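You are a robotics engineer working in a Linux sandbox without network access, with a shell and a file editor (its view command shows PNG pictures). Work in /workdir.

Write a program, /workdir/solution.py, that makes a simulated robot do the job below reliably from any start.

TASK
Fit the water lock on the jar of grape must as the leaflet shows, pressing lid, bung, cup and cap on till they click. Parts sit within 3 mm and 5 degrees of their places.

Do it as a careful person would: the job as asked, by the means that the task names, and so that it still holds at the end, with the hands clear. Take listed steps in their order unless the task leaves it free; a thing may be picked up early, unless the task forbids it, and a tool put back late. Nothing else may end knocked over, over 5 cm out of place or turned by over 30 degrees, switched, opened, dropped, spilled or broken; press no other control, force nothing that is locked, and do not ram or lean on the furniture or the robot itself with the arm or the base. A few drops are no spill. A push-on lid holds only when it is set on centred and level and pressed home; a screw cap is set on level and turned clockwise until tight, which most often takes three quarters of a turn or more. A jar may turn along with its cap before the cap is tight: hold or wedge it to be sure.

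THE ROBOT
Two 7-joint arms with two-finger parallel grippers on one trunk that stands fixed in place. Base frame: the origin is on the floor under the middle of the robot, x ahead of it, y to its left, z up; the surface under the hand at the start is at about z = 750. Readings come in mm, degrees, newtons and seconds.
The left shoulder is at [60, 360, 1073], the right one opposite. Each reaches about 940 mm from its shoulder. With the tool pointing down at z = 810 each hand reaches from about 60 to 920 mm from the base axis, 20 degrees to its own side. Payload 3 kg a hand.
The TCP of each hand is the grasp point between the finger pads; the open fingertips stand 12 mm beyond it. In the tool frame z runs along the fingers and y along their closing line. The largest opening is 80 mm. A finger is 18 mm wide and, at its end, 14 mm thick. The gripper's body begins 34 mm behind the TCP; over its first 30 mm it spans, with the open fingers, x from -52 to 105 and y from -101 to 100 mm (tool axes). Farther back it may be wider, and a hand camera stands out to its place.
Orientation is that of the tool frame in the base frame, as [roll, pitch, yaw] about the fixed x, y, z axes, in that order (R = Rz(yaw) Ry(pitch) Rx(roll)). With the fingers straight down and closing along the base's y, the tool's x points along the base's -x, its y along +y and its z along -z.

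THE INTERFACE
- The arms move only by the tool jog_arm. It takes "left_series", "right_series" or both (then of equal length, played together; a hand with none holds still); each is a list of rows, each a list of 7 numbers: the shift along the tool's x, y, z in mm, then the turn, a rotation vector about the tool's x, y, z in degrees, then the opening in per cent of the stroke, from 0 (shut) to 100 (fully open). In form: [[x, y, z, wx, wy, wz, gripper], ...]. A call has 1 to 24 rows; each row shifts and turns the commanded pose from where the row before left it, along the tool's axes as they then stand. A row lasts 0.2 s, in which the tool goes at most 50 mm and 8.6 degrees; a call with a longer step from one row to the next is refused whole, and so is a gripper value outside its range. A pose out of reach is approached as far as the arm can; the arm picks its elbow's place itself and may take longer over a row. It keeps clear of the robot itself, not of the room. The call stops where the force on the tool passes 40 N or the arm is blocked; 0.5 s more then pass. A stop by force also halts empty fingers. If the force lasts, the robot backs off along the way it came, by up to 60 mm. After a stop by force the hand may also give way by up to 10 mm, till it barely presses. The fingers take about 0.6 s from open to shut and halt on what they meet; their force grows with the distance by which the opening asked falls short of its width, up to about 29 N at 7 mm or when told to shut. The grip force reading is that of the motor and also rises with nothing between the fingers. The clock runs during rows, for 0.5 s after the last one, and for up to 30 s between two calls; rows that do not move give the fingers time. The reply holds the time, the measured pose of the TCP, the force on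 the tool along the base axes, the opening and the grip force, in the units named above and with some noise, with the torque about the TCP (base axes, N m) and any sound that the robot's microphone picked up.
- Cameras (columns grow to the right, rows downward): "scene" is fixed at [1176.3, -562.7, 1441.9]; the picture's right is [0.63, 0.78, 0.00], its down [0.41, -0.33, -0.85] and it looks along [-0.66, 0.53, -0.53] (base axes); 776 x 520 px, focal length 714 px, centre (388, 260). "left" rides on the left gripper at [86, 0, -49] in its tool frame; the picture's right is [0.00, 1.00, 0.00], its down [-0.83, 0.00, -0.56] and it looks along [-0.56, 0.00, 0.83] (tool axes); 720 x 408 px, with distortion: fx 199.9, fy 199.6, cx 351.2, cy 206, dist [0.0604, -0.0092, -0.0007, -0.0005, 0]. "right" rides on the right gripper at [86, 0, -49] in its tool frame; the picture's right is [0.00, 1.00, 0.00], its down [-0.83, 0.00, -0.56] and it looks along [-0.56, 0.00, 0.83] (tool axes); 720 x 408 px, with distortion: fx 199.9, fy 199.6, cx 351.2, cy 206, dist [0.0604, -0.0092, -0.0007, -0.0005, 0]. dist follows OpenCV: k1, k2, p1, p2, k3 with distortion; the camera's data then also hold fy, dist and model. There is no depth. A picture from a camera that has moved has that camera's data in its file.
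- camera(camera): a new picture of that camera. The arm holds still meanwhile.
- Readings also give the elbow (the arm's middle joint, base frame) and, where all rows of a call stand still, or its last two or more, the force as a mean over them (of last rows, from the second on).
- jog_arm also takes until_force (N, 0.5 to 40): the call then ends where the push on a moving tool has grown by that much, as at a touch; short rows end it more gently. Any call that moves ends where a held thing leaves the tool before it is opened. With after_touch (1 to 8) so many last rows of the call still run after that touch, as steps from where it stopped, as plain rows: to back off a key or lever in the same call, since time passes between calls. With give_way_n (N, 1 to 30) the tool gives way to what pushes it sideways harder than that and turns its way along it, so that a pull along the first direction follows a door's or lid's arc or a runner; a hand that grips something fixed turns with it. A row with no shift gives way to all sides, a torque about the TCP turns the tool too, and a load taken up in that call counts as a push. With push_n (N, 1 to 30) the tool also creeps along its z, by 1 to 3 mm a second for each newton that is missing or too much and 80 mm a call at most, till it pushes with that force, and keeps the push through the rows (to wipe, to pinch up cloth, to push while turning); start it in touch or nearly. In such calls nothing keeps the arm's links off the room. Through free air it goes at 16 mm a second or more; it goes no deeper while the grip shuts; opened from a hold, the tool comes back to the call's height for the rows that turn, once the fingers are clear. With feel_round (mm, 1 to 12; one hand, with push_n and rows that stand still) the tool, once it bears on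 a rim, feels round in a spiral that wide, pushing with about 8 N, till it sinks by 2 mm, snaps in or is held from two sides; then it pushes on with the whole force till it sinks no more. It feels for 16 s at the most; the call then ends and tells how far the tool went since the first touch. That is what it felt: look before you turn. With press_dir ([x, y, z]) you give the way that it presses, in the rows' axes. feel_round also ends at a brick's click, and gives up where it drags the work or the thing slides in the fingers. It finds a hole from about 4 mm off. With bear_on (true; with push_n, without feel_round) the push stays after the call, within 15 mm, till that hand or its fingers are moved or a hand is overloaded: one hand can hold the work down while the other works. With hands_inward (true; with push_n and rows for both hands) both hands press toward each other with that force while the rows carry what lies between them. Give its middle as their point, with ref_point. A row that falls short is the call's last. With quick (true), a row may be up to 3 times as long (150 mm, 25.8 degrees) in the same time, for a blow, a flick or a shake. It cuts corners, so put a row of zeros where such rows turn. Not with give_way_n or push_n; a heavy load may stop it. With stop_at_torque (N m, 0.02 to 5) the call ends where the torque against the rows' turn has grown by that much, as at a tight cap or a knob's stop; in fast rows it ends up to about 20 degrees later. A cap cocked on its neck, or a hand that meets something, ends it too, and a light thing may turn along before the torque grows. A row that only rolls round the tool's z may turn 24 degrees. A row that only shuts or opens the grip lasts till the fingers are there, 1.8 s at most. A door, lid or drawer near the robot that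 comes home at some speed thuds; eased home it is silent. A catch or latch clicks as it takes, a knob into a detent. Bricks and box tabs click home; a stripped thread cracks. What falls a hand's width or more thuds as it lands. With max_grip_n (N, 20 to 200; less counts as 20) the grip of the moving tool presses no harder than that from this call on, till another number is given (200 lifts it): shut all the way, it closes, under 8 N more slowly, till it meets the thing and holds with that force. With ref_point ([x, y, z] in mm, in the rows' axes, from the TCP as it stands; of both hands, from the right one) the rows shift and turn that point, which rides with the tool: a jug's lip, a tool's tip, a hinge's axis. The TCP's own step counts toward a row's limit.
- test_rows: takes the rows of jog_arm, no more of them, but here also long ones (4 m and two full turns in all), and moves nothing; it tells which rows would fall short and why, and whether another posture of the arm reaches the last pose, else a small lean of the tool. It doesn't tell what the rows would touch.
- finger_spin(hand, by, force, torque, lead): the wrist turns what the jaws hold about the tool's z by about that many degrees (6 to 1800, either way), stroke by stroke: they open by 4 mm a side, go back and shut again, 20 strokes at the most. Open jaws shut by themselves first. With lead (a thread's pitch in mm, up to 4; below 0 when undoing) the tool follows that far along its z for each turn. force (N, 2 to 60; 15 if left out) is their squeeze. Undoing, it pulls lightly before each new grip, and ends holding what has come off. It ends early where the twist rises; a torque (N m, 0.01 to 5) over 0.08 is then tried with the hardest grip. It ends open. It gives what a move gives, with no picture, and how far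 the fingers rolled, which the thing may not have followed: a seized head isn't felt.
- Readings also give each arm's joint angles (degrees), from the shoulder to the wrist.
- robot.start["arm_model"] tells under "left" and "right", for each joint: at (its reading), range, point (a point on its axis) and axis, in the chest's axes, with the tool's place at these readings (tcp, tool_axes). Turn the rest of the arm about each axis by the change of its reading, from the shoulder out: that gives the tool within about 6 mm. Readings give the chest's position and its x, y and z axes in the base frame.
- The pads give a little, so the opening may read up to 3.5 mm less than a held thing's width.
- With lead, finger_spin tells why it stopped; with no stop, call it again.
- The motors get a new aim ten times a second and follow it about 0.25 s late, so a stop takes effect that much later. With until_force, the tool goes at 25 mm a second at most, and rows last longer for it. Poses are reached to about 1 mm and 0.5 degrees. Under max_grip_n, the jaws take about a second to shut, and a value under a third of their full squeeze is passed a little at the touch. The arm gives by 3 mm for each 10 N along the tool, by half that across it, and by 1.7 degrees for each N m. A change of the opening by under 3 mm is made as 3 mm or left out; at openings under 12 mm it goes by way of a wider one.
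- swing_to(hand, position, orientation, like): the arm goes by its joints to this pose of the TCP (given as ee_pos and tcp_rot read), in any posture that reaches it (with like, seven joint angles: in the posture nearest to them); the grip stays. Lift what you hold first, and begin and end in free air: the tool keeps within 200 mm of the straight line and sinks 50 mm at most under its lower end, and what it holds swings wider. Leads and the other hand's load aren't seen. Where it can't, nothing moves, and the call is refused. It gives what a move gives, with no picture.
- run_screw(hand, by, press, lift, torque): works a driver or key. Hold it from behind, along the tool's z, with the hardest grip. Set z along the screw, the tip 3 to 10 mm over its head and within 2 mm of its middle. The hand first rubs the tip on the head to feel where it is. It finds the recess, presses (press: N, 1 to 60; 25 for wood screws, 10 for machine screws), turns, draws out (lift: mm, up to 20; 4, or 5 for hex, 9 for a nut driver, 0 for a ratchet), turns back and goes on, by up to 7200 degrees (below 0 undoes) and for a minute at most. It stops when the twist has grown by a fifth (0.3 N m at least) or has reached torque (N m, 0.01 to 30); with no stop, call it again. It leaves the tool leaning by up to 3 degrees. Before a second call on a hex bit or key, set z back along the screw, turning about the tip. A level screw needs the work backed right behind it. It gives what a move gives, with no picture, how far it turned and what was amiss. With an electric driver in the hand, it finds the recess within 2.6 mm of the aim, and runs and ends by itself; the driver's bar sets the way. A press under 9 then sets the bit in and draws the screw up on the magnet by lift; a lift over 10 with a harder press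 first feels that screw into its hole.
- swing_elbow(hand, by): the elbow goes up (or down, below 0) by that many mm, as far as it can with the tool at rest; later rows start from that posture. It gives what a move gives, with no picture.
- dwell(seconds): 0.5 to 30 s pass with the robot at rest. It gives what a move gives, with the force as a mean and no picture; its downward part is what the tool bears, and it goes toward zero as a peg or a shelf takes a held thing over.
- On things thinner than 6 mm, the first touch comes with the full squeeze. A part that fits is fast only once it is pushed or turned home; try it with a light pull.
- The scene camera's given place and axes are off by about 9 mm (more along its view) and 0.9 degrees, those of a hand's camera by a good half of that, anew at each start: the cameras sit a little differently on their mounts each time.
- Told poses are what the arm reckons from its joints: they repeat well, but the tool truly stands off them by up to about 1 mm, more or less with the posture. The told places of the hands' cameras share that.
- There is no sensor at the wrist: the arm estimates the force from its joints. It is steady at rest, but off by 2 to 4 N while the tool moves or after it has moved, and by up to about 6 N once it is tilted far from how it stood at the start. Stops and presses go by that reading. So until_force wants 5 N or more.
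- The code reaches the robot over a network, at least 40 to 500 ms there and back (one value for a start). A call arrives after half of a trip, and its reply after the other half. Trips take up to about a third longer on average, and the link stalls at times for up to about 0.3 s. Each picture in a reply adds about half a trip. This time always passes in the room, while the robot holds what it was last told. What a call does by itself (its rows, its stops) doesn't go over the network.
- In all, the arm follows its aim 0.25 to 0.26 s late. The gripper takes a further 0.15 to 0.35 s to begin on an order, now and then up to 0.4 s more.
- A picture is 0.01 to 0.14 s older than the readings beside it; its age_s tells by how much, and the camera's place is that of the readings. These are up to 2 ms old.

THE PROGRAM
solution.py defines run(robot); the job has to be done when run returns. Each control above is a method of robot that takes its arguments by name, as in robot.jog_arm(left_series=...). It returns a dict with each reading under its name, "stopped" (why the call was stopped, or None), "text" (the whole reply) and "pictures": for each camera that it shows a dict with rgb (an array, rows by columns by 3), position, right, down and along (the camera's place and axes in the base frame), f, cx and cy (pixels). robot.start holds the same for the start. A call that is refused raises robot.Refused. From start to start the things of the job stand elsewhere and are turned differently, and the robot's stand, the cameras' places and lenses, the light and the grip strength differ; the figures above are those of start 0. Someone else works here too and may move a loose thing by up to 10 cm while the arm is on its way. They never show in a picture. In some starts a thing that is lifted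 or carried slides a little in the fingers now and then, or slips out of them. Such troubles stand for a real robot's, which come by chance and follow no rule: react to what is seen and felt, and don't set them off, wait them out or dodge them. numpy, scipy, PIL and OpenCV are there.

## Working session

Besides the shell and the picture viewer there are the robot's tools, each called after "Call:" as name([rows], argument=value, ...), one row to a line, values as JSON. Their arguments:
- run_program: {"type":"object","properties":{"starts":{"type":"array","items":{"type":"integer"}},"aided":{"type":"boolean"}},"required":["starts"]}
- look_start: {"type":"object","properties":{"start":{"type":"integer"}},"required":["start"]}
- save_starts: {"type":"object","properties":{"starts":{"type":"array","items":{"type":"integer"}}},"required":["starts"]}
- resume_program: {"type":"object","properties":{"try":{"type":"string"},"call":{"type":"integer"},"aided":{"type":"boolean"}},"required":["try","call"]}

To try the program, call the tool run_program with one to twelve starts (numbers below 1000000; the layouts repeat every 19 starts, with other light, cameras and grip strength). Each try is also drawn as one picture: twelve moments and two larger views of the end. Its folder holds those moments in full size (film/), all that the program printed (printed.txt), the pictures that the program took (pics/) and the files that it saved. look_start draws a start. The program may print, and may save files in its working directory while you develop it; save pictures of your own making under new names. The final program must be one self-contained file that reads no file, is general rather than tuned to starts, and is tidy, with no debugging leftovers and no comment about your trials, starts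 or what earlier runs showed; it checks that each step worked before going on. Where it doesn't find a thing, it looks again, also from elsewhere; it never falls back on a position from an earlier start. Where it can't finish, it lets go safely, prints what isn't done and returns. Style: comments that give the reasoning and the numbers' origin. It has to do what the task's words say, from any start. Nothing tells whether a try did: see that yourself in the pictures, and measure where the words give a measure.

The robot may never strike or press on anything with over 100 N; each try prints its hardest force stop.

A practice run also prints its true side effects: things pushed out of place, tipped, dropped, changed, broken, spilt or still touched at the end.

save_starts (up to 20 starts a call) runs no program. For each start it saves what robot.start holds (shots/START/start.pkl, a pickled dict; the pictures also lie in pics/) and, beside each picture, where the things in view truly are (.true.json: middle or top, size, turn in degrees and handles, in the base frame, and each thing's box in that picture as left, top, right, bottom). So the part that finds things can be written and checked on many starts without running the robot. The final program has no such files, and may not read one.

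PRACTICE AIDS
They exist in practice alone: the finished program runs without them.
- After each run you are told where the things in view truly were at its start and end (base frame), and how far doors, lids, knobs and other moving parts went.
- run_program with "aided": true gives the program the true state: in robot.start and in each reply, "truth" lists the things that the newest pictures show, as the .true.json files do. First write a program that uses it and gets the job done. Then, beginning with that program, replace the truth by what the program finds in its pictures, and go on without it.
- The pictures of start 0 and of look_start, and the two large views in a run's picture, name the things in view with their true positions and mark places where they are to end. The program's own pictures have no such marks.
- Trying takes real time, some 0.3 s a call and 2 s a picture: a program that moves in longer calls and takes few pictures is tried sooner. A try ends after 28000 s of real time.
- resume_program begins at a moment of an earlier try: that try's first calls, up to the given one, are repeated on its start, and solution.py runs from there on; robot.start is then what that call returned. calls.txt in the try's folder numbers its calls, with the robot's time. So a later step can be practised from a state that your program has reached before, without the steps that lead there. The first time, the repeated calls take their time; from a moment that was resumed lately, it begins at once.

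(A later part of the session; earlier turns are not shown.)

```bash
cd /workdir/dev; cat p5*.py p7*.py
```

```text
# ------------------------------------------------------------------------------------ pictures


def chroma_of(rgb):
    """log(R / G) and log(B / G): free of brightness, and a colour cast only shifts them."""
    logs = np.log(rgb + 6)
    return logs[..., ::2] - logs[..., 1:2]


def ramp(value, zero, one):
    return np.clip((value - zero) / (one - zero), 0, 1)


class Lens:
    """What is learnt about one camera: how it truly sits on its mount, and its colour cast."""

    def __init__(self):
        self.error = np.eye(4)                  # the true camera in the told camera's frame
        # A hand camera is off by some 4 mm across its view, twice that along it, and 0.6 degrees.
        self.information = np.diag(1 / np.r_[4, 4, 8, np.radians([0.6] * 3)] ** 2)
        self.table_colour = None


class View:
    """One picture with its camera.  Cameras have x to the right, y down and z along the view."""

    def __init__(self, picture, lens, tool=None, gap=80.0):
        self.rgb = picture["rgb"].astype(np.float32)
        self.smooth = cv2.GaussianBlur(self.rgb, (0, 0), 0.7)
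        self.size = np.array(self.rgb.shape[1::-1])
        axes = np.column_stack([picture[key] for key in ("right", "down", "along")])
        self.told = pose(Rotation.from_matrix(axes).as_matrix(), picture["position"])
        self.focal = np.array([picture["f"], picture.get("fy", picture["f"])])
        self.centre = np.array([picture["cx"], picture["cy"]])
        self.dist = np.array(picture.get("dist", np.zeros(5)), float)
        self.lens, self.tool, self.gap = lens, tool, gap
        self.drift = np.eye(4)                  # the arm's own small error in this one posture
        self.load = []                          # what the hand holds, once that is measured
        self.cache = {}

    @property
    def camera(self):
        return self.told @ self.drift @ self.lens.error

    @property
    def eye(self):
        return self.camera[:3, 3]

    def holding(self, part):
        """A held part in the base frame.  A soft one is squashed between the pads as far as the
        opening tells; the pads' own give is some 1.7 mm of that."""
        squash = min(1, (self.gap + 1.7) / (2 * BAND[part.name][0]))
        return part.at(self.tool @ np.diag([1, squash, 1, 1]) @ part.T)

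    def to_pixels(self, p):
        """Pixels of points in the camera's frame (OpenCV's lens model)."""
        k1, k2, p1, p2, k3 = self.dist
        x, y = np.moveaxis(p[..., :2] / np.maximum(p[..., 2:], 1e-3), -1, 0)
        r2 = x * x + y * y
        # The model folds back far outside the picture, so it is cut off there.
        radial = np.where(r2 < 4.5, 1 + r2 * (k1 + r2 * (k2 + r2 * k3)), 2)
        bent = np.stack([x * radial + 2 * p1 * x * y + p2 * (r2 + 2 * x * x),
                         y * radial + 2 * p2 * x * y + p1 * (r2 + 2 * y * y)], -1)
        return np.clip(self.centre + self.focal * bent, -3000, 3000)

    def project(self, points):
        return self.to_pixels(apply(inv(self.camera), points))

    def rays(self, pixels):
        K = np.array([[self.focal[0], 0, self.centre[0]], [0, self.focal[1], self.centre[1]], Z])
        flat = cv2.undistortPoints(np.array(pixels, float).reshape(-1, 1, 2), K, self.dist)[:, 0]
        return unit(np.column_stack([flat, np.ones(len(flat))])) @ self.camera[:3, :3].T

    def on_level(self, pixels, z):
        """Where the pixels' rays meet a level plane."""
        rays = self.rays(pixels)
        return self.eye + rays * ((z - self.eye[2]) / np.minimum(rays[:, 2], -1e-3))[:, None]

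    def sample(self, image, pixels):
        """The image between its pixels; 0 outside."""
        flat = pixels.reshape(-1, 2).astype(np.float32)
        padded = np.pad(flat, ((0, -len(flat) % 512 or 512), (0, 0))).reshape(-1, 512, 2)
        values = cv2.remap(image, padded, None, cv2.INTER_LINEAR)
        return values.reshape(-1, *image.shape[2:])[:len(flat)].reshape(
            pixels.shape[:-1] + image.shape[2:])

    def free(self):
        """1 where the picture shows more than its border and the hand's own fingers and body."""
        if "free" not in self.cache:
            mask = np.zeros(self.rgb.shape[:2], np.uint8)
            mask[3:-3, 3:-3] = 1
            if self.tool is not None:
                g = self.gap / 2
                pieces = [[(x, y, -33) for x in (-30, 22) for y in (-102, 102)]
                          + [(22, y, -60) for y in (-102, 102)]]
                for s in (-1, 1):
                    pieces.append([(x, s * y, z) for x in (-9, 9) for y in (g, g + 14) for z in (12, -8)])
                    pieces.append([(x, s * y, z) for x in (-10.5, 10.5) for y, z in (
                        (g + 4, -6), (g + 15, 0), (g + 27, -22), (g + 27, -36), (g + 3, -36))])
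                for piece in pieces:
                    hull = cv2.convexHull(self.project(apply(self.tool, np.array(piece, float)))
                                          .round().astype(np.int32))
                    cv2.fillConvexPoly(mask, hull, 0)
                    cv2.polylines(mask, [hull], True, 0, 5)
            self.cache["free"] = mask.astype(np.float32)
        return self.cache["free"]

    def sees(self, points, things=(), grow=2.0):
        """Which points are in the picture and not behind the hand or one of the things."""
        seen = self.sample(self.free(), self.project(points)) > 0.9
        for thing in things:
            seen &= ~thing.hides(self.eye, points, grow)
        return seen

    def table_colour(self):
        """The median colour of the picture's bluish pixels, which the blue table outnumbers."""
        a, b = np.moveaxis(chroma_of(self.smooth), -1, 0)
        blue = (b - a > 0.2) & (b > 0) & (self.free() > 0) & (self.smooth[..., 1] > 40)
        return np.median(self.smooth[blue], 0) if blue.any() else np.array([85.0, 120, 150])

    def colour(self):
        """Redness, blueness and log brightness of each pixel, all 0 for the table."""
        if "colour" not in self.cache:
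            table = self.table_colour()
            cast = table if self.lens.table_colour is None else self.lens.table_colour
            bright = np.log((self.smooth.sum(-1) + 18) / (table.sum() + 18))
            self.cache["colour"] = (*np.moveaxis(chroma_of(self.smooth) - chroma_of(cast), -1, 0), bright)
        return self.cache["colour"]

    def tint(self, name):
        """How well each pixel has a thing's colour, 0 to 1.

        Measured (redness, blueness): table (0, 0), lid and paper (0.23, -0.18), wood (0.41, -0.48),
        must (0.65, 0.03), bung (1.2, -0.31), cap (-0.5, -0.74), bell (-0.25, 0.4), the clear cup
        (0.11, -0.09) over the table and (0.22, -0.2) over wood.  The limits lie between these."""
        if name not in self.cache:
            a, b, bright = self.colour()
            self.cache[name] = {
                "jar": lambda: ramp(a, 0.36, 0.48) * ramp(a, 0.95, 0.8) * ramp(b, -0.2, -0.08)
                * ramp(bright, -0.7, -0.5),
                "bung": lambda: ramp(a, 0.72, 0.92) * ramp(a + b, 0.3, 0.5),
                "cap": lambda: ramp(-a - b, 0.3, 0.6) * ramp(-b, 0.15, 0.35),
                "bell": lambda: ramp(b - 0.5 * a, 0.17, 0.32) * ramp(a, 0.2, 0.1),
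                "lid": lambda: ramp(np.hypot(a - 0.24, b + 0.2), 0.15, 0.08) * ramp(bright, -1.3, -0.9),
                "cup": lambda: ramp(a - b, 0.06, 0.17) * ramp(a - b, 0.76, 0.54)
                * ramp(np.abs(a + b), 0.18, 0.09) * ramp(bright, -0.7, -0.4),
                "board": lambda: ramp(np.hypot(a - 0.45, b + 0.5), 0.3, 0.18),
                "table": lambda: ramp(np.hypot(a, b), 0.22, 0.12) * ramp(bright, -0.9, -0.6),
                "hole": lambda: ramp(cv2.GaussianBlur(bright, (0, 0), 4) - bright, 0.2, 0.5),
                "leaflet": lambda: ramp(np.hypot(a - 0.25, b + 0.19), 0.16, 0.09),
            }[name]().astype(np.float32)
        return self.cache[name]


# -------------------------------------------------------------------------- fitting the models


def match_edges(view, thing, things, reach):
    """Look for a thing's edges within reach pixels of where its pose puts them.

    Gives the visible edge points, their normals in the picture, how far along its normal each
    edge was found, how much each find counts (0 for none), and which points lie on the outline."""
    eye, focal = view.eye, view.focal[0]
    mm_per_pixel = np.linalg.norm(thing.middle - eye) / focal
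    points, along, inset, dark = thing.edges(eye, np.clip(2.5 * mm_per_pixel, 1.5, 5))
    keep = view.sees(points, [t for t in things if t is not thing], 1.5 * mm_per_pixel)
    keep &= ~thing.hides(eye, points, -0.2)
    points, along, inset, dark = points[keep], along[keep], inset[keep], dark[keep]
    if not len(points):
        return points, np.zeros((0, 2)), np.zeros(0), np.zeros(0), np.zeros(0, bool)
    pixels = view.project(points)
    tangent = unit(view.project(points + 0.3 * along) - pixels)
    normal = tangent[:, ::-1] * [1, -1]
    # Rays that pass the point on either side tell whether it is on the outline, and which way in.
    ahead, behind = (thing.hides(eye, eye + 3000 * view.rays(pixels + s * normal)) for s in (1, -1))
    inward = np.where(dark, 0, ahead.astype(int) - behind)

    pixels = view.project(points + inset)
    offsets = np.arange(-reach - 5, reach + 5.1, 0.5)
    across = pixels[:, None] + offsets[:, None] * normal[:, None]
    profile = np.mean([view.sample(view.smooth, across + s * tangent[:, None]) for s in (-1, 0, 1)], 0)

    def both_sides(values, by):
        return np.roll(values, by, 1), np.roll(values, -by, 1)

    step = np.subtract(*both_sides(profile, 1))
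    # Shadows and highlights are grey steps, so a change of hue counts for more.
    strength = np.sqrt(np.mean(step ** 2, -1) + 2 * np.var(step, -1))
    grey = profile.mean(-1)
    line_width = 3 if thing.name == "jar" else 1.2
    sides = both_sides(grey, int(np.clip(round(line_width / mm_per_pixel + 3), 4, 8)))
    ridge = (np.mean(sides, 0) - grey) * (np.minimum(*sides) > grey + 2)
    strength = np.where(dark[:, None], ridge / 2, strength)
    tint = view.sample(view.tint(thing.name), across)
    contrast = -inward[:, None] * np.subtract(*both_sides(tint, 4))
    trust = np.where(inward[:, None] != 0, 0.15 + contrast.clip(0), 1)
    before, after = both_sides(strength, 1)
    peak = (strength >= before) & (strength > after) & (np.abs(offsets) <= reach) & (strength > 1.5)
    score = peak * np.sqrt(strength.clip(0, 25)) * trust * np.exp(-(offsets / reach) ** 2)
    i = np.arange(len(points)), score.argmax(1)
    bend = np.minimum(before[i] + after[i] - 2 * strength[i], -1e-6)
    found = offsets[i[1]] + np.clip(0.25 * (before[i] - after[i]) / bend, -0.25, 0.25)
    weight = (score[i] > 0) * ramp(strength[i], 1, 5) * np.minimum(1, 0.25 + trust[i])
    outline = (inward != 0) | dark
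    # Inner edges have one colour on both sides and are easily mixed up: they only fine-tune.
    return points, normal, found, weight * np.where(outline, 1, 0.4 * (reach < 3)), outline


class Guess:
    """Things that move as one in a fit, and how far (mm, degrees) they may be from their poses.

    The poses of held things are in the tool frame."""

    def __init__(self, things, mm, degrees, held=False):
        self.things, self.held = list(things), held
        self.pivot = things[0].middle
        self.information = np.diag(1 / np.r_[np.broadcast_to(mm, 3),
                                             np.radians(np.broadcast_to(degrees, 3))] ** 2)
        self.change = np.zeros(6)
        self.seen, self.agreement = 0, 0.0      # outline points in view; the share that fit

    def seen_in(self, view):
        return [view.holding(thing) for thing in self.things] if self.held else self.things

    def step(self, change):
        pivot = self.pivot + self.change[:3]
        motion = shift(pivot) @ small_motion(change) @ shift(-pivot)
        self.things = [t.at(motion @ t.T) for t in self.things]
        self.change += change


def small_motion(change):
    return pose(Rotation.from_rotvec(change[3:]).as_matrix(), change[:3])


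def fit(guesses, views, others=(), reaches=(5, 3, 2, 1.5), calibrate=False):
    """Move the guesses till their edges lie on those in the views (robust least squares).

    With calibrate, the cameras' mounting errors are found as well and kept for later fits.  That
    needs views from hands that are turned differently; each may be off by the arm's own error."""
    lenses = list({id(view.lens): view.lens for view in views}.values()) if calibrate else []
    drifting = list(views) if calibrate else []
    drift_information = np.diag(np.repeat([1 / 0.4, 1 / np.radians(0.06)], 3) ** 2)
    priors = ([g.information for g in guesses] + [lens.information for lens in lenses]
              + [drift_information] * len(drifting))
    prior = linalg.block_diag(*priors)
    total = np.concatenate([g.change for g in guesses] + [np.zeros(6 * len(lenses + drifting))])
    for reach in reaches:
        rows, misses, weights, tally = [], [], [], np.zeros((len(guesses), 2))
        for v, view in enumerate(views):
            shown = [g.seen_in(view) for g in guesses]
            things = [*others, *view.load, *itertools.chain(*shown)]
            to_camera = inv(view.camera)
            for k, guess in enumerate(guesses):
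                for thing in shown[k]:
                    points, normal, found, weight, outline = match_edges(view, thing, things, reach)
                    tally[k] += outline.sum(), np.sum(outline * weight * (np.abs(found) < 1))
                    p = apply(to_camera, points)
                    # How far each point slides along its normal for a mm along the camera's axes.
                    slide = np.column_stack([np.sum((view.to_pixels(p + 0.1 * axis) - view.to_pixels(p))
                                                    * normal, 1) / 0.1 for axis in (X, Y, Z)])
                    frame = to_camera @ view.tool if guess.held else to_camera
                    own = slide @ frame[:3, :3]
                    lever = apply(inv(frame), p) - guess.pivot - guess.change[:3]
                    J = np.zeros((len(p), len(priors), 6))
                    J[:, k] = np.hstack([own, np.cross(lever, own)])
                    if calibrate:
                        of_camera = -np.hstack([slide, np.cross(p, slide)])
                        J[:, len(guesses) + lenses.index(view.lens)] = of_camera
                        J[:, len(guesses) + len(lenses) + v] = of_camera
                    rows.append(J.reshape(len(p), len(prior)))
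                    misses.append(found)
                    weights.append(weight)
        J, miss, weight = np.vstack(rows), np.concatenate(misses), np.concatenate(weights)
        change = np.zeros(len(prior))
        for scale in np.geomspace(reach, max(0.4, reach / 4), 5):
            # An edge is found to 0.3 px, but neighbours err alike: each counts as 1 px.
            w = weight / (1 + ((miss - J @ change) / scale) ** 2) ** 1.5
            information = prior + J.T @ (J * w[:, None])
            change = np.linalg.solve(information, J.T @ (w * miss) - prior @ total)
        total += change
        changes = iter(change.reshape(-1, 6))
        for guess, (seen, agreed) in zip(guesses, tally):
            guess.step(next(changes))
            guess.seen, guess.agreement = seen, agreed / max(seen, 1)
        for lens in lenses:
            lens.error = lens.error @ small_motion(next(changes))
        for view in drifting:
            view.drift = view.drift @ small_motion(next(changes))
    # The models are not exact, so a camera is never taken as known better than this.
    floor = np.diag(np.repeat([0.5, np.radians(0.1)], 3) ** 2)
    for k, lens in enumerate(lenses, len(guesses)):
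        lens.information = inv(inv(information)[6 * k:6 * k + 6, 6 * k:6 * k + 6] + floor)




def track(things, views, others, degrees):
    """Fit things at rest to the newest of some close pictures, then to all of them, which tells
    the depth.  If the things have moved, the older pictures are struck off.  Gives both guesses."""
    newest = Guess(things, (3, 3, 2), degrees)
    fit([newest], views[-1:], others, (8, 5, 3, 2))
    if np.linalg.norm(newest.change[:3]) > 3:
        del views[:-1]
    every = Guess(newest.things, (3, 3, 2), degrees)
    fit([every], views, others, (3, 2, 1.5))
    return newest, every
# ------------------------------------------------------------------------------ choosing grasps

APPROACH = 55.0              # the hand comes straight down, and goes straight up, this far
STAND_OFF = 120.0            # the same for a hand that comes at the other hand

# Grips are tool poses in the part's frame; lean is the tool's tilt against the part's axis.
Grips = namedtuple("Grips", "poses leans costs")
Hold = namedtuple("Hold", "cost hand grip lean tool opening above")


def some(grips, which):
    return Grips(*(values[which] for values in grips))


def cheapest_per(groups, costs):
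    """Index of the least finite cost in each group; groups has a row of keys for each cost."""
    order = np.argsort(costs)[:np.isfinite(costs).sum()]
    return order[np.unique(groups[order], axis=0, return_index=True)[1]]


def want(room, least, enough):
    """A cost of 1 at the least room that will do, 0 with enough, and no way with less."""
    return np.where(room < least, np.inf, ramp(room, enough, least) ** 2)


def all_grips(name):
    """Every way to close the jaws across a part's band, short of the roll round its axis."""
    radius, low, high, least, wanted = BAND[name]
    lean, across, up = (a.ravel() for a in np.meshgrid(
        np.arange(-170, 181, 10), np.arange(-9, 10, 3), np.arange(low - 9, high + 10, 1.5)))
    poses = pose(tool_down(0, lean)[:, :3, :3], np.outer(across, X) + np.outer(up, Z))
    line = apply(inv(poses), np.outer(np.arange(low + 0.25, high, 0.5), Z))
    # The pads are 18 x 21 mm; their outer 2 mm are left for errors.
    on_pad = (np.abs(line[..., 0]) < FINGER_HALF - 2) & (np.abs(line[..., 2] - 2) < 9)
    off_middle = np.sum(on_pad * np.abs(line[..., 0]), 1) / on_pad.sum(1).clip(1)
    grips = Grips(poses, lean, want(on_pad.sum(1) / 2, least, wanted) + off_middle / 8)
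    grips = some(grips, np.isfinite(grips.costs))
    aloft = shift(2000 * Z)                      # well clear of the table
    room = Driver.hand_room("left", aloft @ grips.poses, [Round(name, aloft)], 2 * radius + 8)
    return some(grips._replace(costs=grips.costs + want(room, 1.5, 3)), room >= 1.5)


def seating_grips(name, seat, stack):
    """The grips with which the hand stays clear of the stack when the part is on its seat."""
    grips = all_grips(name)
    grips = some(grips, (grips.leans >= -40) & (grips.leans <= 80))
    room = np.minimum(*(Driver.hand_room("left", seat.T @ grips.poses, stack, 2 * BAND[name][0] + more)
                        for more in (0, 12)))
    # Straight grips press best, and with a lean under 0 the part hides its seat from the camera.
    costs = grips.costs + want(room, 1.5, 3) + (grips.leans / np.where(grips.leans < 0, 25, 50)) ** 2
    if name == "bell":
        # The more room there is, the less far it will drop; past a lean of 50 degrees the camera
        # is too low to see the stack well.
        costs += ramp(room, 12, 0) + (grips.leans - 50).clip(0) / 10
    return some(grips._replace(costs=costs), np.isfinite(costs))


def holds(driver, hand, part, grips, things):
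    """For each lean, the best of these grips with which a hand can take or leave the part."""
    width = 2 * BAND[part.name][0]
    rolls = np.arange(0, 360, 15)
    which, roll = (a.ravel() for a in np.meshgrid(np.arange(len(grips.poses)), rolls))
    tools = part.T @ turn(Z, roll) @ grips.poses[which]
    floors = [thing for thing in things if thing.name == "board"]
    others = [thing for thing in things if thing.name != "board"]

    # First only the fingertips' corners against the ground, as that is quick.
    corners = np.array([(x, s * (width / 2 + y), FINGER_TIP) for x in (-FINGER_HALF, FINGER_HALF)
                        for s in (-1, 1) for y in (0, 20)])
    costs = grips.costs[which] + want(clearance(apply(tools, corners), 0, floors), 1.8, 3.5)
    costs[tools[:, 2, 2] > -0.1] = np.inf
    groups = np.column_stack([grips.leans[which], roll, grips.poses[which, 2, 3] // 7])
    keep = cheapest_per(groups, costs)
    which, tools, groups, costs = which[keep], tools[keep], groups[keep], costs[keep]

    # The open jaws share the room there is between the part and its neighbours.
    way = [moved(tools, up * Z) for up in (0, 15, 35, APPROACH)]
    body = hand_balls(hand)
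    costs += 2 * want(np.min([clearance(apply(T, body[:, :3]), body[:, 3], things) for T in way], 0), 1, 12)
    openings, margins, room = width + np.array([7, 12, 18, 26]), [], np.inf
    for opening in (width + 2, *openings):
        balls = finger_balls(opening)
        centres = np.hstack([apply(T, balls[:, :3]) for T in way[:2]])
        radii = np.tile(balls[:, 3], 2)
        on_ground = clearance(centres, radii, floors) < 0.5
        room = np.minimum(room, np.where(on_ground, -1, clearance(centres + 100 * Z, radii, [
            thing.at(moved(thing.T, 100 * Z)) for thing in others])))
        margins.append(np.minimum(room, (opening - width) / 2))
    margins = np.array(margins[1:])
    costs += 2 * want(margins.max(0), 1.0, 8)
    keep = cheapest_per(groups[:, :2], costs)
    if not len(keep):
        return []

    q, effort = driver.postures(hand, tools[keep], things)
    above, worst = driver.follow(hand, q, [T[keep] for T in way[2:]], things)
    costs = costs[keep] + np.maximum(effort, worst)
    return [Hold(costs[i], hand, which[keep[i]], groups[keep[i], 0], tools[keep[i]],
                 openings[margins[:, keep[i]].argmax()], above[i])
            for i in cheapest_per(groups[keep, :1], costs)]


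def carries(driver, takes, grips, goal, things):
    """(cost, take, leave) for those holds on a part with which it can be left at the goal."""
    found = []
    for hand in HANDS:
        own = {take.lean: take for take in takes if take.hand == hand}
        if own:
            used = some(grips, [take.grip for take in own.values()])
            found += [(own[leave.lean].cost + leave.cost, own[leave.lean], leave) for leave in
                      holds(driver, hand, goal, used._replace(costs=0 * used.costs), things)]
    return sorted(found, key=lambda carry: carry[0])


def meeting(driver, giver, grip, things):
    """Postures for passing a part over, the hands facing each other: the giver's, the taker's at
    its stand-off, and the taker's grip rolled a quarter turn from the giver's."""
    taker, held = other(giver), driver.load[giver]
    ways = list(itertools.product((450, 600), (950, 1100), (-30, 0, 30), range(0, 360, 45), (-90, 90)))
    tools = np.array([shift([x, 0, z]) @ turn(Z, yaw) @ turn(X, 90 * SIDE[taker]) @ turn(Z, roll)
                      for x, z, yaw, roll, _ in ways])
    grips = turn(Z, [way[-1] for way in ways]) @ grip
    offers = tools @ inv(grips) @ inv(held.T)
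    offer, giving = driver.postures(giver, offers, things)
    q, taking = driver.postures(taker, tools, things)
    ready, coming = driver.follow(taker, q, [tools @ shift(-STAND_OFF * Z)], things)
    _, going = driver.follow(giver, offer, [offers @ shift(-STAND_OFF * Z)], things)
    room = np.min([driver.hand_room(hand, T @ shift(-back * Z), things, driver.OPEN)
                   for hand, T in ((giver, offers), (taker, tools)) for back in (0, STAND_OFF)], 0)
    # Low is better, in case the part falls.
    cost = np.maximum(giving, going) + np.maximum(taking, coming) + want(room, 15, 40) + tools[:, 2, 3] / 200
    if not np.isfinite(cost.min()):
        raise Trouble("the hands have no place to meet")
    return offer[cost.argmin()], ready[cost.argmin()], grips[cost.argmin()]
```

```bash
cd /workdir/dev; sed -n 1,345p p8.py
```

```text
# ------------------------------------------------------------------------------------- the job

# Nothing on the table stands higher than the leaflet, so the survey keeps over this roof.
ROOF = Block("roof", shift([700, 0, TABLE]), [(500, 275), (-500, 275), (-500, 0), (500, 0)], 2400)
# Survey views for the left hand, as the eye's place from the jar and the tool's yaw; the right
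# hand's are mirrored.  They go round the jar, so that nothing stays behind it.
SURVEY = (((-150, 100, 1140), 0), ((-10, 240, 1130), -80), ((120, 70, 1140), -160))
# Close looks at the stack, as (mm toward the robot, mm up) from a part's top.  The bell shows only
# through the cup's mouth, so it needs the steep ones.
CLOSE_EYES, STEEP_EYES = ((80, 110), (110, 150)), ((45, 122), (60, 160))
BELL_RISE = 30.0             # the bell is let go at most this far over its seat


def flat_ways(name):
    """The ways to put a part down: standing, or lying with its top toward the robot, as that is
    the easiest to take for seating.  The cup can't stand on its stem."""
    standing = [np.eye(4)] * (name != "cup")
    lying = [turn(Z, yaw) @ turn(Y, LYING[name][0]) for yaw in (180, 135, 225, 90, 270) if name in LYING]
    return [Round(name, T) for T in standing + lying]


class Job:
    def __init__(self, robot):
        self.driver = Driver(robot)
        self.lenses = {hand: Lens() for hand in HANDS}
        self.first = {name: View(picture, Lens()) for name, picture in robot.start["pictures"].items()}
        self.mounts = {hand: inv(self.first[hand].told) @ self.driver.tool(hand) for hand in HANDS}
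        self.things = {}                         # each thing by its name, as last seen
        self.home = []                           # the parts that are fitted
        self.views = []                          # the newest survey
        self.origin = None                       # the held part as it lay
        self.taken = None                        # the same as it was taken, in the tool frame
        self.hand = HANDS[0]                     # the hand that worked last
        self.unchecked = ORDER[1:]               # later parts that may have to be moved first
        self.setbacks = self.touches = 0         # troubles with, and finishing touches to, this part

    # -- what is where
    @property
    def next(self):
        return ORDER[len(self.home)]

    def around(self, *left_out):
        return [thing for name, thing in self.things.items() if name not in left_out]

    def seat(self, name, rise=0.0):
        return Round(name, moved(self.things["jar"].T, (SEAT[name] + rise) * Z))

    def goal(self, name):
        """How far the hand has to bring a part."""
        return self.seat(name, BELL_RISE if name == "bell" else 0)

    def stack(self, turn_of=None):
        """The jar and what is fixed on it, now or at a part's turn; the bell is loose."""
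        below = ORDER[:ORDER.index(turn_of)] if turn_of else self.home
        return [self.things["jar"]] + [self.seat(name) for name in below if name != "bell"]

    def entry(self, name):
        """How far over its seat the part is when its foot is level with the stack's top."""
        return max(thing.top[2] for thing in self.stack()) - self.seat(name).T[2, 3]

    def keep_stack(self, guess):
        self.things["jar"] = Round("jar", shift([*guess.things[-1].middle[:2], guess.things[0].T[2, 3]]))
        self.things.update({name: self.seat(name) for name in self.home})

    # -- looking
    def look(self, hand):
        view = View(self.driver.call("camera", camera=hand)["pictures"][hand], self.lenses[hand],
                    gap=self.driver.gap(hand))
        view.tool = view.told @ self.mounts[hand]
        return view

    def look_from(self, hand, eyes, target, yaw, things):
        """A picture of the target from the first of the eyes that the arm reaches with ease."""
        driver = self.driver
        yaws, tilts = (a.ravel() for a in np.meshgrid(np.arange(-180, 180, 20), np.arange(-50, 41, 10)))
        for eye in eyes:
            tools = tool_down(yaw + yaws, tilts)
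            tools[:, :3, 3] = eye - tools[:, :3, :3] @ CAMERA_AT
            # The picture is freest a little above its middle, away from the fingers.
            off = angle_between(unit(target - eye) @ tools[:, :3, :3], CAMERA_ALONG + [0.15, 0, 0.1])
            fit_for_it = (off < 25) & (driver.hand_room(hand, tools, things, driver.OPEN) > 10)
            if fit_for_it.any():
                q, cost = driver.postures(hand, tools[fit_for_it], things)
                cost += (off[fit_for_it] / 20) ** 2 + np.abs(yaws[fit_for_it]) / 40
                if cost.min() < 6:
                    with contextlib.suppress(NoWay):
                        driver.bring(hand, q[cost.argmin()], things)
                        driver.jaws(hand, driver.OPEN)
                        return [self.look(hand)]
        return []

    def look_down_on(self, top, eyes):
        """Two close pictures of a place on the stack from different sides.  The eyes are given
        as (mm toward the robot, mm up) from it, in the order of preference."""
        views = []
        for hand, yaw in itertools.product((self.hand, other(self.hand)), (0, -70)):
            yaw *= SIDE[hand]
            if len(views) < 2 and self.driver.load[hand] is None:
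                places = [top + turn(Z, yaw)[:3, :3] @ [-back, 0, up] for back, up in eyes]
                views += self.look_from(hand, places, top, yaw, self.around())
        return views

    def survey(self, centre):
        driver, views = self.driver, []
        for hand in HANDS:
            if driver.hand_room(hand, driver.tool(hand), [ROOF], driver.OPEN, driver.load[hand]) < 10:
                driver.park(hand, self.around())
        for hand in HANDS:
            if driver.load[hand] is None:
                mirror = np.array([1, SIDE[hand], 1])
                for eye, yaw in SURVEY:
                    eyes = [centre + eye * mirror - back * X for back in (0, 50, 100, 150)]
                    views += self.look_from(hand, eyes, centre + mirror * [0, 60, TABLE],
                                            SIDE[hand] * yaw, [ROOF])
        for lens in self.lenses.values():
            own = [view.table_colour() for view in views if view.lens is lens]
            if lens.table_colour is None and own:
                lens.table_colour = np.median(own, 0)
        return views

    def take_stock(self):
        """Find everything afresh; for what is missing, look again from further to the sides."""
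        jar = self.things.get("jar") or find_jar(list(self.first.values()), False)
        centre = np.array([650.0, 0, 0]) if jar is None else jar.middle * [1, 1, 0]
        loose = ORDER[len(self.home):]
        for aside in (0, 250, -250, 500, -500):
            views = self.survey(centre + aside * Y)
            if aside == 0:
                self.things, self.views = {}, []
            self.views += views
            if "board" not in self.things:
                self.find_fixtures(self.views)
            if "board" in self.things:
                self.find_loose([name for name in loose if name not in self.things], views,
                                centre + aside * Y)
                if aside == 0 and self.next not in self.things:
                    self.inspect(self.seat(self.next), FOUND[self.next], views)
                # The long search is kept for the part whose turn it is.
                if self.next in self.things:
                    return
        raise Trouble(f"the {self.next if 'board' in self.things else 'jar'} was not found")

    def find_jar_again(self):
        """While one hand is full, the other's pictures are too few to find more than the jar."""
        views = self.survey(self.things["jar"].middle * [1, 1, 0])
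        jar = views and find_jar(views, "lid" in self.home)
        if not jar:
            raise Trouble("the jar was not found")
        self.things["jar"] = jar
        self.fit_fixtures(self.things["board"], [], views, (12, 9, 6, 4, 3, 2))

    def fit_fixtures(self, board, guesses, views, reaches):
        """The jar and the board are large and plain: they set the cameras right for all the rest."""
        stack = Guess(self.stack(), (10, 10, 0.4), 0.15)
        board = Guess([board], (10, 10, 0.3), (0.1, 0.1, 3))
        fit([stack, board] + guesses, views, self.around("jar", "board", "holder", *ORDER),
            reaches, calibrate=True)
        self.keep_stack(stack)
        self.things["board"] = board.things[0]

    def find_fixtures(self, views):
        jar = find_jar(views, "lid" in self.home)
        board = jar and find_board(views, [jar], jar.middle)
        if not board:
            return
        self.things["jar"] = jar
        self.fit_fixtures(board, [], views, (12, 9, 6, 4, 3, 2))
        tall = self.stack()
        leaflet = find_leaflet(views, tall, jar.middle)
        if leaflet:
            guess = Guess([leaflet], (8, 8, 0.5), (0.3, 0.3, 3))
            fit([guess], views, tall, (6, 4, 3, 2))
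            self.things["leaflet"] = guess.things[0]
        holder = find_holder(views, self.around("board"), self.things["board"])
        if holder:
            self.things["holder"] = holder

    def find_loose(self, names, views, centre):
        if not views:
            return
        tall, board = self.stack() + self.around("jar", "board", "holder", *ORDER), self.things["board"]
        parts = [find_part(name, views, tall, centre) for name in names]
        guesses = [Guess([at_rest(part, board)], (3, 3, 1), (2, 2, 4)) for part in parts if part]
        self.fit_fixtures(board, guesses, views, (3, 2, 1.5))
        for part in (guess.things[0] for guess in guesses):
            self.things[part.name] = at_rest(right_way_round(part, views, tall), board)
        if "bell" in names and "bell" in self.things:
            self.look_into_bell()

    def look_into_bell(self):
        """The survey may have seen neither end of a lying bell, so one is looked into from close by."""
        bell, others = self.things["bell"], self.around("bell", "board")
        ends = sorted((bell.axis, -bell.axis), key=lambda end: end[0]) if abs(bell.axis[2]) < 0.5 else []
        for end, hand in itertools.product(ends, sorted(HANDS, key=lambda hand: -SIDE[hand] * bell.middle[1])):
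            eyes = [bell.middle + far * unit(end + Z) for far in (180, 240, 320)]
            if views := self.look_from(hand, eyes, bell.middle, 0, self.around()):
                newest, _ = track([bell], views, others, (2, 2, 4))
                if newest.agreement > FOUND["bell"]:
                    bell = right_way_round(newest.things[0], views, others)
                    self.things["bell"] = at_rest(bell, self.things["board"])
                    return

    # -- planning
    def direct_carries(self, part):
        """Ways to take the part as it lies and to seat it with the same grasp when its turn has
        come, the best first."""
        name, stack = part.name, self.stack(part.name)
        things = stack + self.around("jar", *ORDER[:ORDER.index(name) + 1])
        grips = seating_grips(name, self.goal(name), stack)
        takes = [hold for hand in HANDS for hold in holds(self.driver, hand, part, grips, things)]
        return carries(self.driver, takes, grips, self.goal(name), things)

    def free_places(self, part, ways):
        """Poses in which the part could rest on bare ground with room all round, the best first."""
        board, jar = self.things["board"], self.things["jar"]
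        spots = np.array([jar.middle * [1, 1, 0] + [x, y, BOARD - 4]
                          for x in range(-300, 151, 25) for y in range(-400, 401, 25)])
        size = np.hypot(part.radius, part.height / 2)
        rims = spots[:, None] + ring(size + 12, 0)
        on_board = (board.distance(rims) < 0).all(1)
        spots[:, 2] = np.where(on_board, BOARD, TABLE)
        others = self.around(part.name, "board")
        bare = np.where(on_board, *(votes(ground, self.views, self.stack(), spots[:, None] + disc(size + 12, 0))
                                    .mean(1) for ground in ("board", "table")))
        room = np.min([thing.distance(spots + 20 * Z) - (50 if thing.middle[2] > 800 else 0)
                       for thing in others], 0)
        cost = (2 * want(room, size + 15, size + 70) + np.abs(spots[:, 0] - 580) / 150
                + np.linalg.norm(spots - part.middle, axis=1) / 300)
        cost[(bare < 0.6) | (~on_board & (board.distance(spots + 4 * Z) < size + 25))] = np.inf
        for _ in range(4):
            if np.isfinite(cost.min()):
                spot = spots[cost.argmin()]
                cost[np.linalg.norm(spots - spot, axis=1) < 80] = np.inf
                for way in ways:
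                    yield way.at(moved(way.T, [*(spot - way.middle)[:2], spot[2] - way.lowest()]))

    def better_place(self, part, takes, grips, cost_now):
        """(take, leave, place) that moves the part to where it is easier to take; else None."""
        best = None
        for place in itertools.islice(self.free_places(part, flat_ways(part.name)), 14):
            moves = carries(self.driver, takes, grips, place, self.around(part.name))
            then = moves and self.direct_carries(place)
            # A second handling has to be worth its own risk.
            if then and max(moves[0][0], then[0][0]) + 1.5 < cost_now:
                cost_now, best = max(moves[0][0], then[0][0]) + 1.5, (*moves[0][1:], place)
                if cost_now < min(take.cost for take in takes) + 3:
                    break
        return best

    # -- taking and leaving
    def measure_loose(self, name, hand, views):
        """Fit a loose part to one more close picture; it may have been moved since the last."""
        views.append(self.look(hand))
        newest, every = track([self.things[name]], views, self.around(name, "board"), (2, 2, 4))
        if newest.agreement < 0.7 * FOUND[name] or np.linalg.norm(newest.change[:3]) > 12:
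            raise Trouble(f"the {name} is not where it was seen")
        self.things[name] = at_rest(every.things[0], self.things["board"])
        return every.things[0].middle

    def take(self, name, hold):
        driver, hand, views = self.driver, hold.hand, []
        grip = inv(self.things[name].T) @ hold.tool
        self.hand = hand
        driver.bring(hand, hold.above, self.around())
        driver.jaws(hand, hold.opening)
        for height in (22, 0):
            self.measure_loose(name, hand, views)
            if driver.line(hand, moved(self.things[name].T @ grip, height * Z), 5, until_force=8):
                raise Trouble(f"the fingers met something on their way to the {name}")
        driver.settle(hand, self.things[name].T @ grip)
        middle = self.measure_loose(name, hand, views)
        driver.jaws(hand, 0)
        self.check_grip(hand, name)
        # The part is put where this camera saw it, so that the camera's own error drops out when it aims.
        part = self.origin = self.things.pop(name)
        self.note_load(hand, part.at(moved(part.T, middle - part.middle)))
        self.lift(hand)
        self.measure_held(hand, first=True)

    def note_load(self, hand, part):
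        """The jaws have shut on a part; they draw its axis into the plane midway between them."""
        T = inv(self.driver.tool(hand)) @ part.T
        axis, band = unit(T[:3, 2] * [1, 0, 1]), np.clip(inv(T)[2, 3], *BAND[part.name][1:3])
        foot = (T[:3, 3] + band * T[:3, 2]) * [1, 0, 1] - band * axis
        self.taken = part.at(pose(np.column_stack([np.cross(Y, axis), Y, axis]), foot))
        self.hand, self.driver.load[hand] = hand, self.taken

    def lift(self, hand):
        """Go straight up.  A part that sticks is let go, as the jar would come up with it."""
        driver = self.driver
        up = moved(driver.tool(hand), APPROACH * Z)
        # The jar weighs about 13 N.
        if driver.line(hand, up, 5, until_force=10) and driver.load[hand]:
            name = driver.load[hand].name
            self.let_go(hand)
            raise Trouble(f"the {name} did not come up with the hand")

    def check_grip(self, hand, name):
        if not self.driver.grips(hand, name):
            self.driver.load[hand] = None
            raise Trouble(f"the jaws read {self.driver.gap(hand):.0f} mm: they don't hold the {name}")

    def measure_held(self, hand, first=False, least=0.5):
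        """Take a picture and fit the held part to it; gives the picture."""
        driver, name = self.driver, self.taken.name
        driver.jaws(hand, 0)
        self.check_grip(hand, name)
        view = self.look(hand)
        guess, slid = fit_in_hand(self.taken, view, first)
        if guess.agreement < least * FOUND[name]:
            raise Trouble(f"the {name} is not seen as it should be in the hand")
        driver.load[hand] = guess.things[0]
        if first or slid:
            self.taken = guess.things[0]
        view.load = guess.seen_in(view)
        return view

    def leaves(self, hand, goal):
        """How the hand can bring the part to the goal as it now holds it: one hold, or none."""
        grip = Grips(inv(self.driver.load[hand].T)[None], np.zeros(1), np.zeros(1))
        # The last 3 mm are left to the touch.
        return holds(self.driver, hand, goal.at(moved(goal.T, 3 * Z)), grip, self.around())

    def tool_for(self, hand, goal, like):
        """The tool pose that puts the held part at the goal, rolled as near to a pose as can be."""
        tools = goal.T @ turn(Z, np.arange(0, 360, 0.5)) @ inv(self.driver.load[hand].T)
        return tools[np.sum(tools[:, :3, :3] * like[:3, :3], (1, 2)).argmax()]

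    def let_go(self, hand):
        driver = self.driver
        part, driver.load[hand] = driver.load[hand], None
        self.things[part.name] = part.at(driver.tool(hand) @ part.T)
        driver.jaws(hand, 2 * BAND[part.name][0] + 9)
        driver.line(hand, moved(driver.tool(hand), APPROACH * Z), 12)

    def put_down(self, place, hold):
        driver, hand = self.driver, hold.hand
        driver.bring(hand, hold.above, self.around())
        self.measure_held(hand, least=0)         # however it is held, the touch tells when it is down
        tool = self.tool_for(hand, place, hold.tool)
        if not driver.line(hand, moved(tool, 10 * Z), 12, until_force=8):
            driver.line(hand, moved(tool, -1 * Z), 1.5, until_force=5)
        self.let_go(hand)

    def set_aside(self, hand):
```

```bash
cd /workdir/dev; sed -n 346,700p p8.py
```

```text
        """Put what the hand holds on a free place, or else back where it was taken."""
        part = self.driver.load[hand]
        places = self.free_places(part.at(self.driver.tool(hand) @ part.T), flat_ways(part.name))
        for place in itertools.chain(places, [self.origin]):
            for hold in self.leaves(hand, place):
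                return self.put_down(place, hold)
        raise Trouble(f"there is no place to put the {part.name} down")

    def relocate(self, name, ways):
        """Move a part that is hard to take and seat by these ways; tells whether it was moved."""
        part, cost = self.things[name], ways[0][0] if ways else np.inf
        if cost < 4.5:
            return False
        grips = all_grips(name)
        takes = [hold for hand in HANDS for hold in holds(self.driver, hand, part, grips, self.around(name))]
        move = takes and self.better_place(part, takes, grips, cost)
        if not move:
            return False
        print(f"Moving the {name} to a better place.")
        self.take(name, move[0])
        self.put_down(move[2], move[1])
        self.take_stock()
        return True

    def prepare(self, name):
        """Before the stack grows and is in the arms' way, see to a part that will be hard to take,
        or that teeters on the board's edge and would roll away at a jolt."""
        part = self.things.get(name)
        if part:
            self.relocate(name, [] if teeters(part, self.things["board"]) else self.direct_carries(part))

    def turn_over(self, name):
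        """So near the table one hand can't turn a part over: it takes it and passes it to the other."""
        grips = all_grips(name)
        grips = some(grips, np.abs(grips.leans) >= 150)
        takes = [hold for hand in HANDS
                 for hold in holds(self.driver, hand, self.things[name], grips, self.around(name))]
        if not takes:
            raise Trouble(f"no hand can take the {name}, which lies upside down")
        print(f"Turning the {name} over.")
        hold = min(takes, key=lambda hold: hold.cost)
        self.take(name, hold)
        self.hand_over(hold.hand, other(hold.hand))

    def hand_over(self, giver, taker):
        """The taker comes at the part's top, with its jaws crosswise to the giver's."""
        driver, things, name = self.driver, self.around(), self.taken.name
        grips = seating_grips(name, self.goal(name), self.stack())
        grip = grips.poses[np.where(grips.leans == 0, grips.costs, np.inf).argmin()]
        offer, ready, grip = meeting(driver, giver, grip, things)
        driver.bring(giver, offer, things)
        driver.travel(taker, ready, things)
        wide = 2 * BAND[name][0] + 20
        driver.jaws(taker, wide)
        self.measure_held(giver)
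        part = driver.load[giver].at(driver.tool(giver) @ driver.load[giver].T)
        driver.settle(taker, part.T @ grip @ shift(-30 * Z))
        if not driver.line(taker, part.T @ grip, 3, until_force=8):
            driver.jaws(taker, 0)
        empty = taker
        if driver.grips(taker, name):
            self.note_load(taker, part)
            empty, driver.load[giver] = giver, None
        driver.jaws(empty, wide)
        driver.line(empty, driver.tool(empty) @ shift(-STAND_OFF * Z), 12)
        if empty == taker:
            raise Trouble(f"the {taker} hand did not get hold of the {name}")
        self.measure_held(taker, first=True)

    def fetch(self, name):
        """Take the part so that it can be seated, or else move it to where that can be done."""
        if self.things[name].axis[2] < -0.8:
            return self.turn_over(name)
        ways = self.direct_carries(self.things[name])
        if self.relocate(name, ways):
            return
        if not ways:
            raise Trouble(f"no hand can take the {name} where it lies")
        # After two setbacks with the best grasp, the next best are tried.
        ways = [way for way in ways if way[0] < ways[0][0] + 2]
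        self.take(name, ways[self.setbacks // 2 % len(ways)][1])

    # -- fitting
    def reaches(self, hand, tool):
        """Whether the hand can go straight to a pose nearby, clear of everything."""
        driver = self.driver
        way = blend(driver.tool(hand), tool, 4)
        return (np.isfinite(driver.follow(hand, driver.joints(hand)[None], way[:, None], self.around())[1][0])
                and driver.hand_room(hand, way, self.around(), driver.gap(hand), driver.load[hand]).min() > 6)

    def aim(self, name, hold):
        """Measure the held part and the stack in the same pictures, so that the camera's own
        error drops out; ends just over the stack, and gives the tool pose for the part at home."""
        driver, hand, views = self.driver, hold.hand, []
        driver.bring(hand, hold.above, self.around())
        above, entry = driver.tool(hand), self.entry(name)

        def look_at(tool, least):
            driver.settle(hand, tool, 1.0)
            views.append(self.measure_held(hand))
            newest, every = track(self.stack(), views, [], 0.15)
            if newest.agreement > 0.35:
                self.keep_stack(every)
            elif newest.agreement > least or newest.seen < 25:
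                views.pop()
            else:
                self.find_jar_again()
                raise Trouble("the jar was not where it had been seen")

        # The first picture has to show the stack well.  With the fingers down, the part hides less
        # of it from further over the jar; a hand that leans far sees more of it from further back.
        toward = -unit(above[:3, :3] @ CAMERA_AT * [1, 1, 0])
        steps = (45, 25) if angle_between(above[:3, 2], -Z) < 45 else (-70, -35)
        look_at(next((T for T in (moved(above, by * toward) for by in steps)
                      if self.reaches(hand, T)), above), 0.35)
        # From very close, the clear cup's faint edges often fit poorly; such a picture is left out.
        for rise in (25, 7):
            look_at(self.tool_for(hand, self.seat(name, entry + rise), hold.tool), 0.15)
        tool = self.tool_for(hand, self.seat(name), hold.tool)
        driver.settle(hand, moved(tool, (entry + 3) * Z))
        return tool

    def press_till_click(self, hand):
        """The parts click at 16 to 24 N; the push is raised only as far as needed."""
        for newtons in (16, 24, 30):
            if self.driver.clicks < 1:
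                self.driver.press(hand, newtons, 8)

    def press_home(self, name, hold):
        driver, hand = self.driver, hold.hand
        tool = self.aim(name, hold)

        def height():
            return (driver.tool(hand) - tool)[2, 3]

        driver.clicks = 0
        if not driver.line(hand, moved(tool, -7 * Z), 2, until_force=6) and not driver.clicks:
            raise Trouble(f"the {name} met nothing on its way down")
        # A part that has gone in is first felt on its catch, some 3 mm over its seat.
        if height() > 6:
            driver.press(hand, 16, 6, feel_round=4)
            if height() > self.entry(name) - 3.5 and driver.clicks < 1:
                raise Trouble(f"the {name} stayed on the rim")
        self.press_till_click(hand)
        self.let_go(hand)

    def drop_in(self, name, hold):
        """The cup is too narrow for the fingers beside the bell, so they let go just over its rim."""
        driver, hand = self.driver, hold.hand
        tool = self.aim(name, hold)
        fingers = finger_balls(driver.gap(hand))
        lowest = (apply(tool, fingers[:, :3])[:, 2] - fingers[:, 3]).min()
        rim = self.seat("cup").top[2]
        tool = moved(tool, max(0, rim + 2 - lowest) * Z)
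        if driver.line(hand, tool, 3, until_force=5):
            raise Trouble("the bell met something on its way into the cup")
        driver.settle(hand, tool, 0.25)
        self.let_go(hand)
        self.things[name] = self.seat(name)

    def fit_held(self, hand):
        name = self.driver.load[hand].name
        leaves = self.leaves(hand, self.goal(name))
        if not leaves or self.setbacks % 3 == 2:
            self.set_aside(hand)
            raise Trouble(f"the {name} was put down to be taken afresh")
        (self.drop_in if name == "bell" else self.press_home)(name, leaves[0])

    # -- checking and finishing
    def offset(self, part):
        """How far a part is from its seat: aside (mm), up (mm), and its tilt (degrees)."""
        off = part.middle - self.seat(part.name).middle
        return np.linalg.norm(off[:2]), off[2], angle_between(part.axis, Z)

    def inspect(self, part, least, survey=()):
        """Measure a part that should be on the stack, in two close pictures.  If less than this
        share of its outline is met there, it is looked for all over the stack."""
        name = part.name
        self.things[name] = part
        views = self.look_down_on(part.top, STEEP_EYES if name == "bell" else CLOSE_EYES)
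        del self.things[name]
        if not views:
            raise Trouble(f"no hand can look at the {name}")
        # Of the bell only the top is seen, which tells little about its tilt.
        stack, guess = Guess(self.stack(), (3, 3, 2), 0.15), Guess([part], 3, 0.5 if name == "bell" else 3)
        fit([stack, guess], views, reaches=(8, 6, 4, 3, 2, 1.5))
        if guess.agreement > least:
            self.keep_stack(stack)
            self.things[name] = guess.things[0]
        elif part := find_perched(name, [*views, *survey], self.stack()):
            # A bell that leans in the cup is dealt with as if it stood upright under its top.
            upright = name == "bell" and part.top[2] < self.seat("cup").top[2]
            self.things[name] = part.at(shift(part.top - part.height * Z)) if upright else part

    def touch_top(self, part, gap, aside):
        """Set the fingertips on a part's top, fingers down and with the TCP so far aside along
        the closing line; gives the hand."""
        driver, things = self.driver, self.around()
        tools = moved(tool_down(np.arange(-180, 180, 20), 0), part.top) @ shift([0, aside, -FINGER_TIP])
        options = []
        for hand in HANDS:
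            q, cost = driver.postures(hand, tools, things)
            above, worst = driver.follow(hand, q, [moved(tools, APPROACH * Z)], things)
            # The hand that looked at the part shares its camera's error, so it is preferred.
            cost = np.maximum(cost, worst) + 3 * (hand != self.hand)
            options.append((cost.min(), hand, above[cost.argmin()], tools[cost.argmin()]))
        cost, hand, above, tool = min(options, key=lambda option: option[0])
        if not np.isfinite(cost):
            raise Trouble(f"no hand reaches the {part.name}'s top")
        driver.bring(hand, above, things)
        driver.jaws(hand, gap)
        driver.settle(hand, moved(tool, 18 * Z))
        if not driver.line(hand, moved(tool, -5 * Z), 2, until_force=5):
            raise Trouble(f"the fingers did not meet the {part.name}")
        if driver.tool(hand)[2, 3] - tool[2, 3] > 6:
            raise Trouble(f"the fingers met something over the {part.name}")
        return hand

    def press_from_above(self, part):
        """Let go, a part is free to centre itself; the fingertips span its top's rim."""
        hand = self.touch_top(part, 2 * BAND[part.name][0] - 20, 0)
        self.press_till_click(hand)
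        self.lift(hand)
        if self.driver.clicks > 0:
            self.things[part.name] = self.seat(part.name)

    def nudge(self, bell):
        """Drag the bell to the middle by its top with one finger, the other staying outside the cup."""
        driver, gap = self.driver, 40
        off = (bell.middle - self.seat("bell").middle) * [1, 1, 0]
        hand = self.touch_top(bell, gap, gap / 2 + 7)
        # After a touch the hand barely presses; 1.2 mm further down it bears with about 4 N.
        down = moved(driver.tool(hand), -1.2 * Z)
        driver.line(hand, down)
        driver.line(hand, moved(down, -off), 0.7)
        self.lift(hand)
        self.things["bell"] = bell.at(moved(bell.T, -off / 2))

    def finish(self, name):
        """Look at a part that is on the stack: it is home, or gets a touch, or is taken again."""
        self.inspect(self.things[name], 0.7 * FOUND[name])
        if name not in self.things:
            raise Trouble(f"the {name} is not seen where it was left")
        part = self.things[name]
        aside, rise, tilt = self.offset(part)
        if name == "bell":
            # Of the 3 mm allowed, some are kept for the error in measuring, which is about 0.5 mm.
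            in_cup = -6 < rise < 4
            home = in_cup and aside < (1.6 if self.touches < 4 else 2.3)
            mend = self.nudge if in_cup else None
        else:
            # A part that has clicked is centred; the lid hides the jar's rim that it is compared with.
            home = self.driver.clicks > 0 and aside < (8 if name == "lid" else 3) and abs(rise) < 3 and tilt < 5
            mend = self.press_from_above if aside < 4 and tilt < 12 else None
        if home:
            if name == "lid":
                self.things["jar"] = Round("jar", moved(self.things["jar"].T, (
                    part.middle - self.seat(name).middle) * [1, 1, 0]))
            self.home.append(name)
            self.things[name] = self.seat(name)
            self.setbacks = self.touches = self.driver.clicks = 0
            print(f"The {name} is fitted.")
        elif mend and self.touches < (6 if name == "bell" else 3):
            self.touches += 1
            mend(part)
        else:
            self.touches = 0
            self.fetch(name)

    # -- the whole
    def step(self):
        driver, name = self.driver, self.next
        busy = [hand for hand in HANDS if driver.load[hand]]
        if busy and driver.load[busy[0]].name != name:
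            self.set_aside(busy[0])
            self.take_stock()
        elif busy:
            self.fit_held(busy[0])
        elif name not in self.things:
            self.take_stock()
        elif self.unchecked:
            self.prepare(self.unchecked[0])
            self.unchecked = self.unchecked[1:]
        elif self.offset(self.things[name])[0] < 12:
            self.finish(name)
        else:
            self.fetch(name)

    def back_off(self):
        """After a trouble: let go of what was not properly taken, and draw a low hand straight up."""
        driver = self.driver
        for hand in HANDS:
            if driver.load[hand] and not driver.grips(hand, driver.load[hand].name):
                driver.load[hand] = None
            if driver.tool(hand)[2, 3] < 1060:
                if driver.load[hand] is None and driver.asked[hand] == 0 and driver.gap(hand) > 5:
                    driver.jaws(hand, driver.gap(hand) + 16)
                self.lift(hand)

    def run(self):
        lost, troubles = False, []
        for _ in range(70):
            try:
                if lost:
                    self.back_off()
                    if not any(self.driver.load.values()):
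                        self.take_stock()
                lost = False
                self.step()
            except Trouble as trouble:
                print(f"Trouble: {trouble}.")
                troubles.append(str(trouble))
                lost, self.setbacks = True, self.setbacks + 1
            hopeless = len(troubles) > 12 or (len(troubles) > 3 and len(set(troubles[-4:])) == 1)
            if hopeless or self.home == ORDER:
                break
        self.wind_up(lost)

    def wind_up(self, lost):
        """Leave nothing in the hands and the hands clear, and say what is not done."""
        driver = self.driver
        for hand in HANDS:
            try:
                if lost:
                    self.back_off()
                if driver.load[hand] and "board" in self.things:
                    self.set_aside(hand)
                driver.park(hand, self.around() if "board" in self.things else [ROOF])
            except Trouble as trouble:
                print(f"Trouble: {trouble}.")
            lost = False
        left = ORDER[len(self.home):]
        print("Not done: " + ", ".join(left) + " not fitted." if left else "The water lock is fitted.")


def run(robot):
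    Job(robot).run()
```

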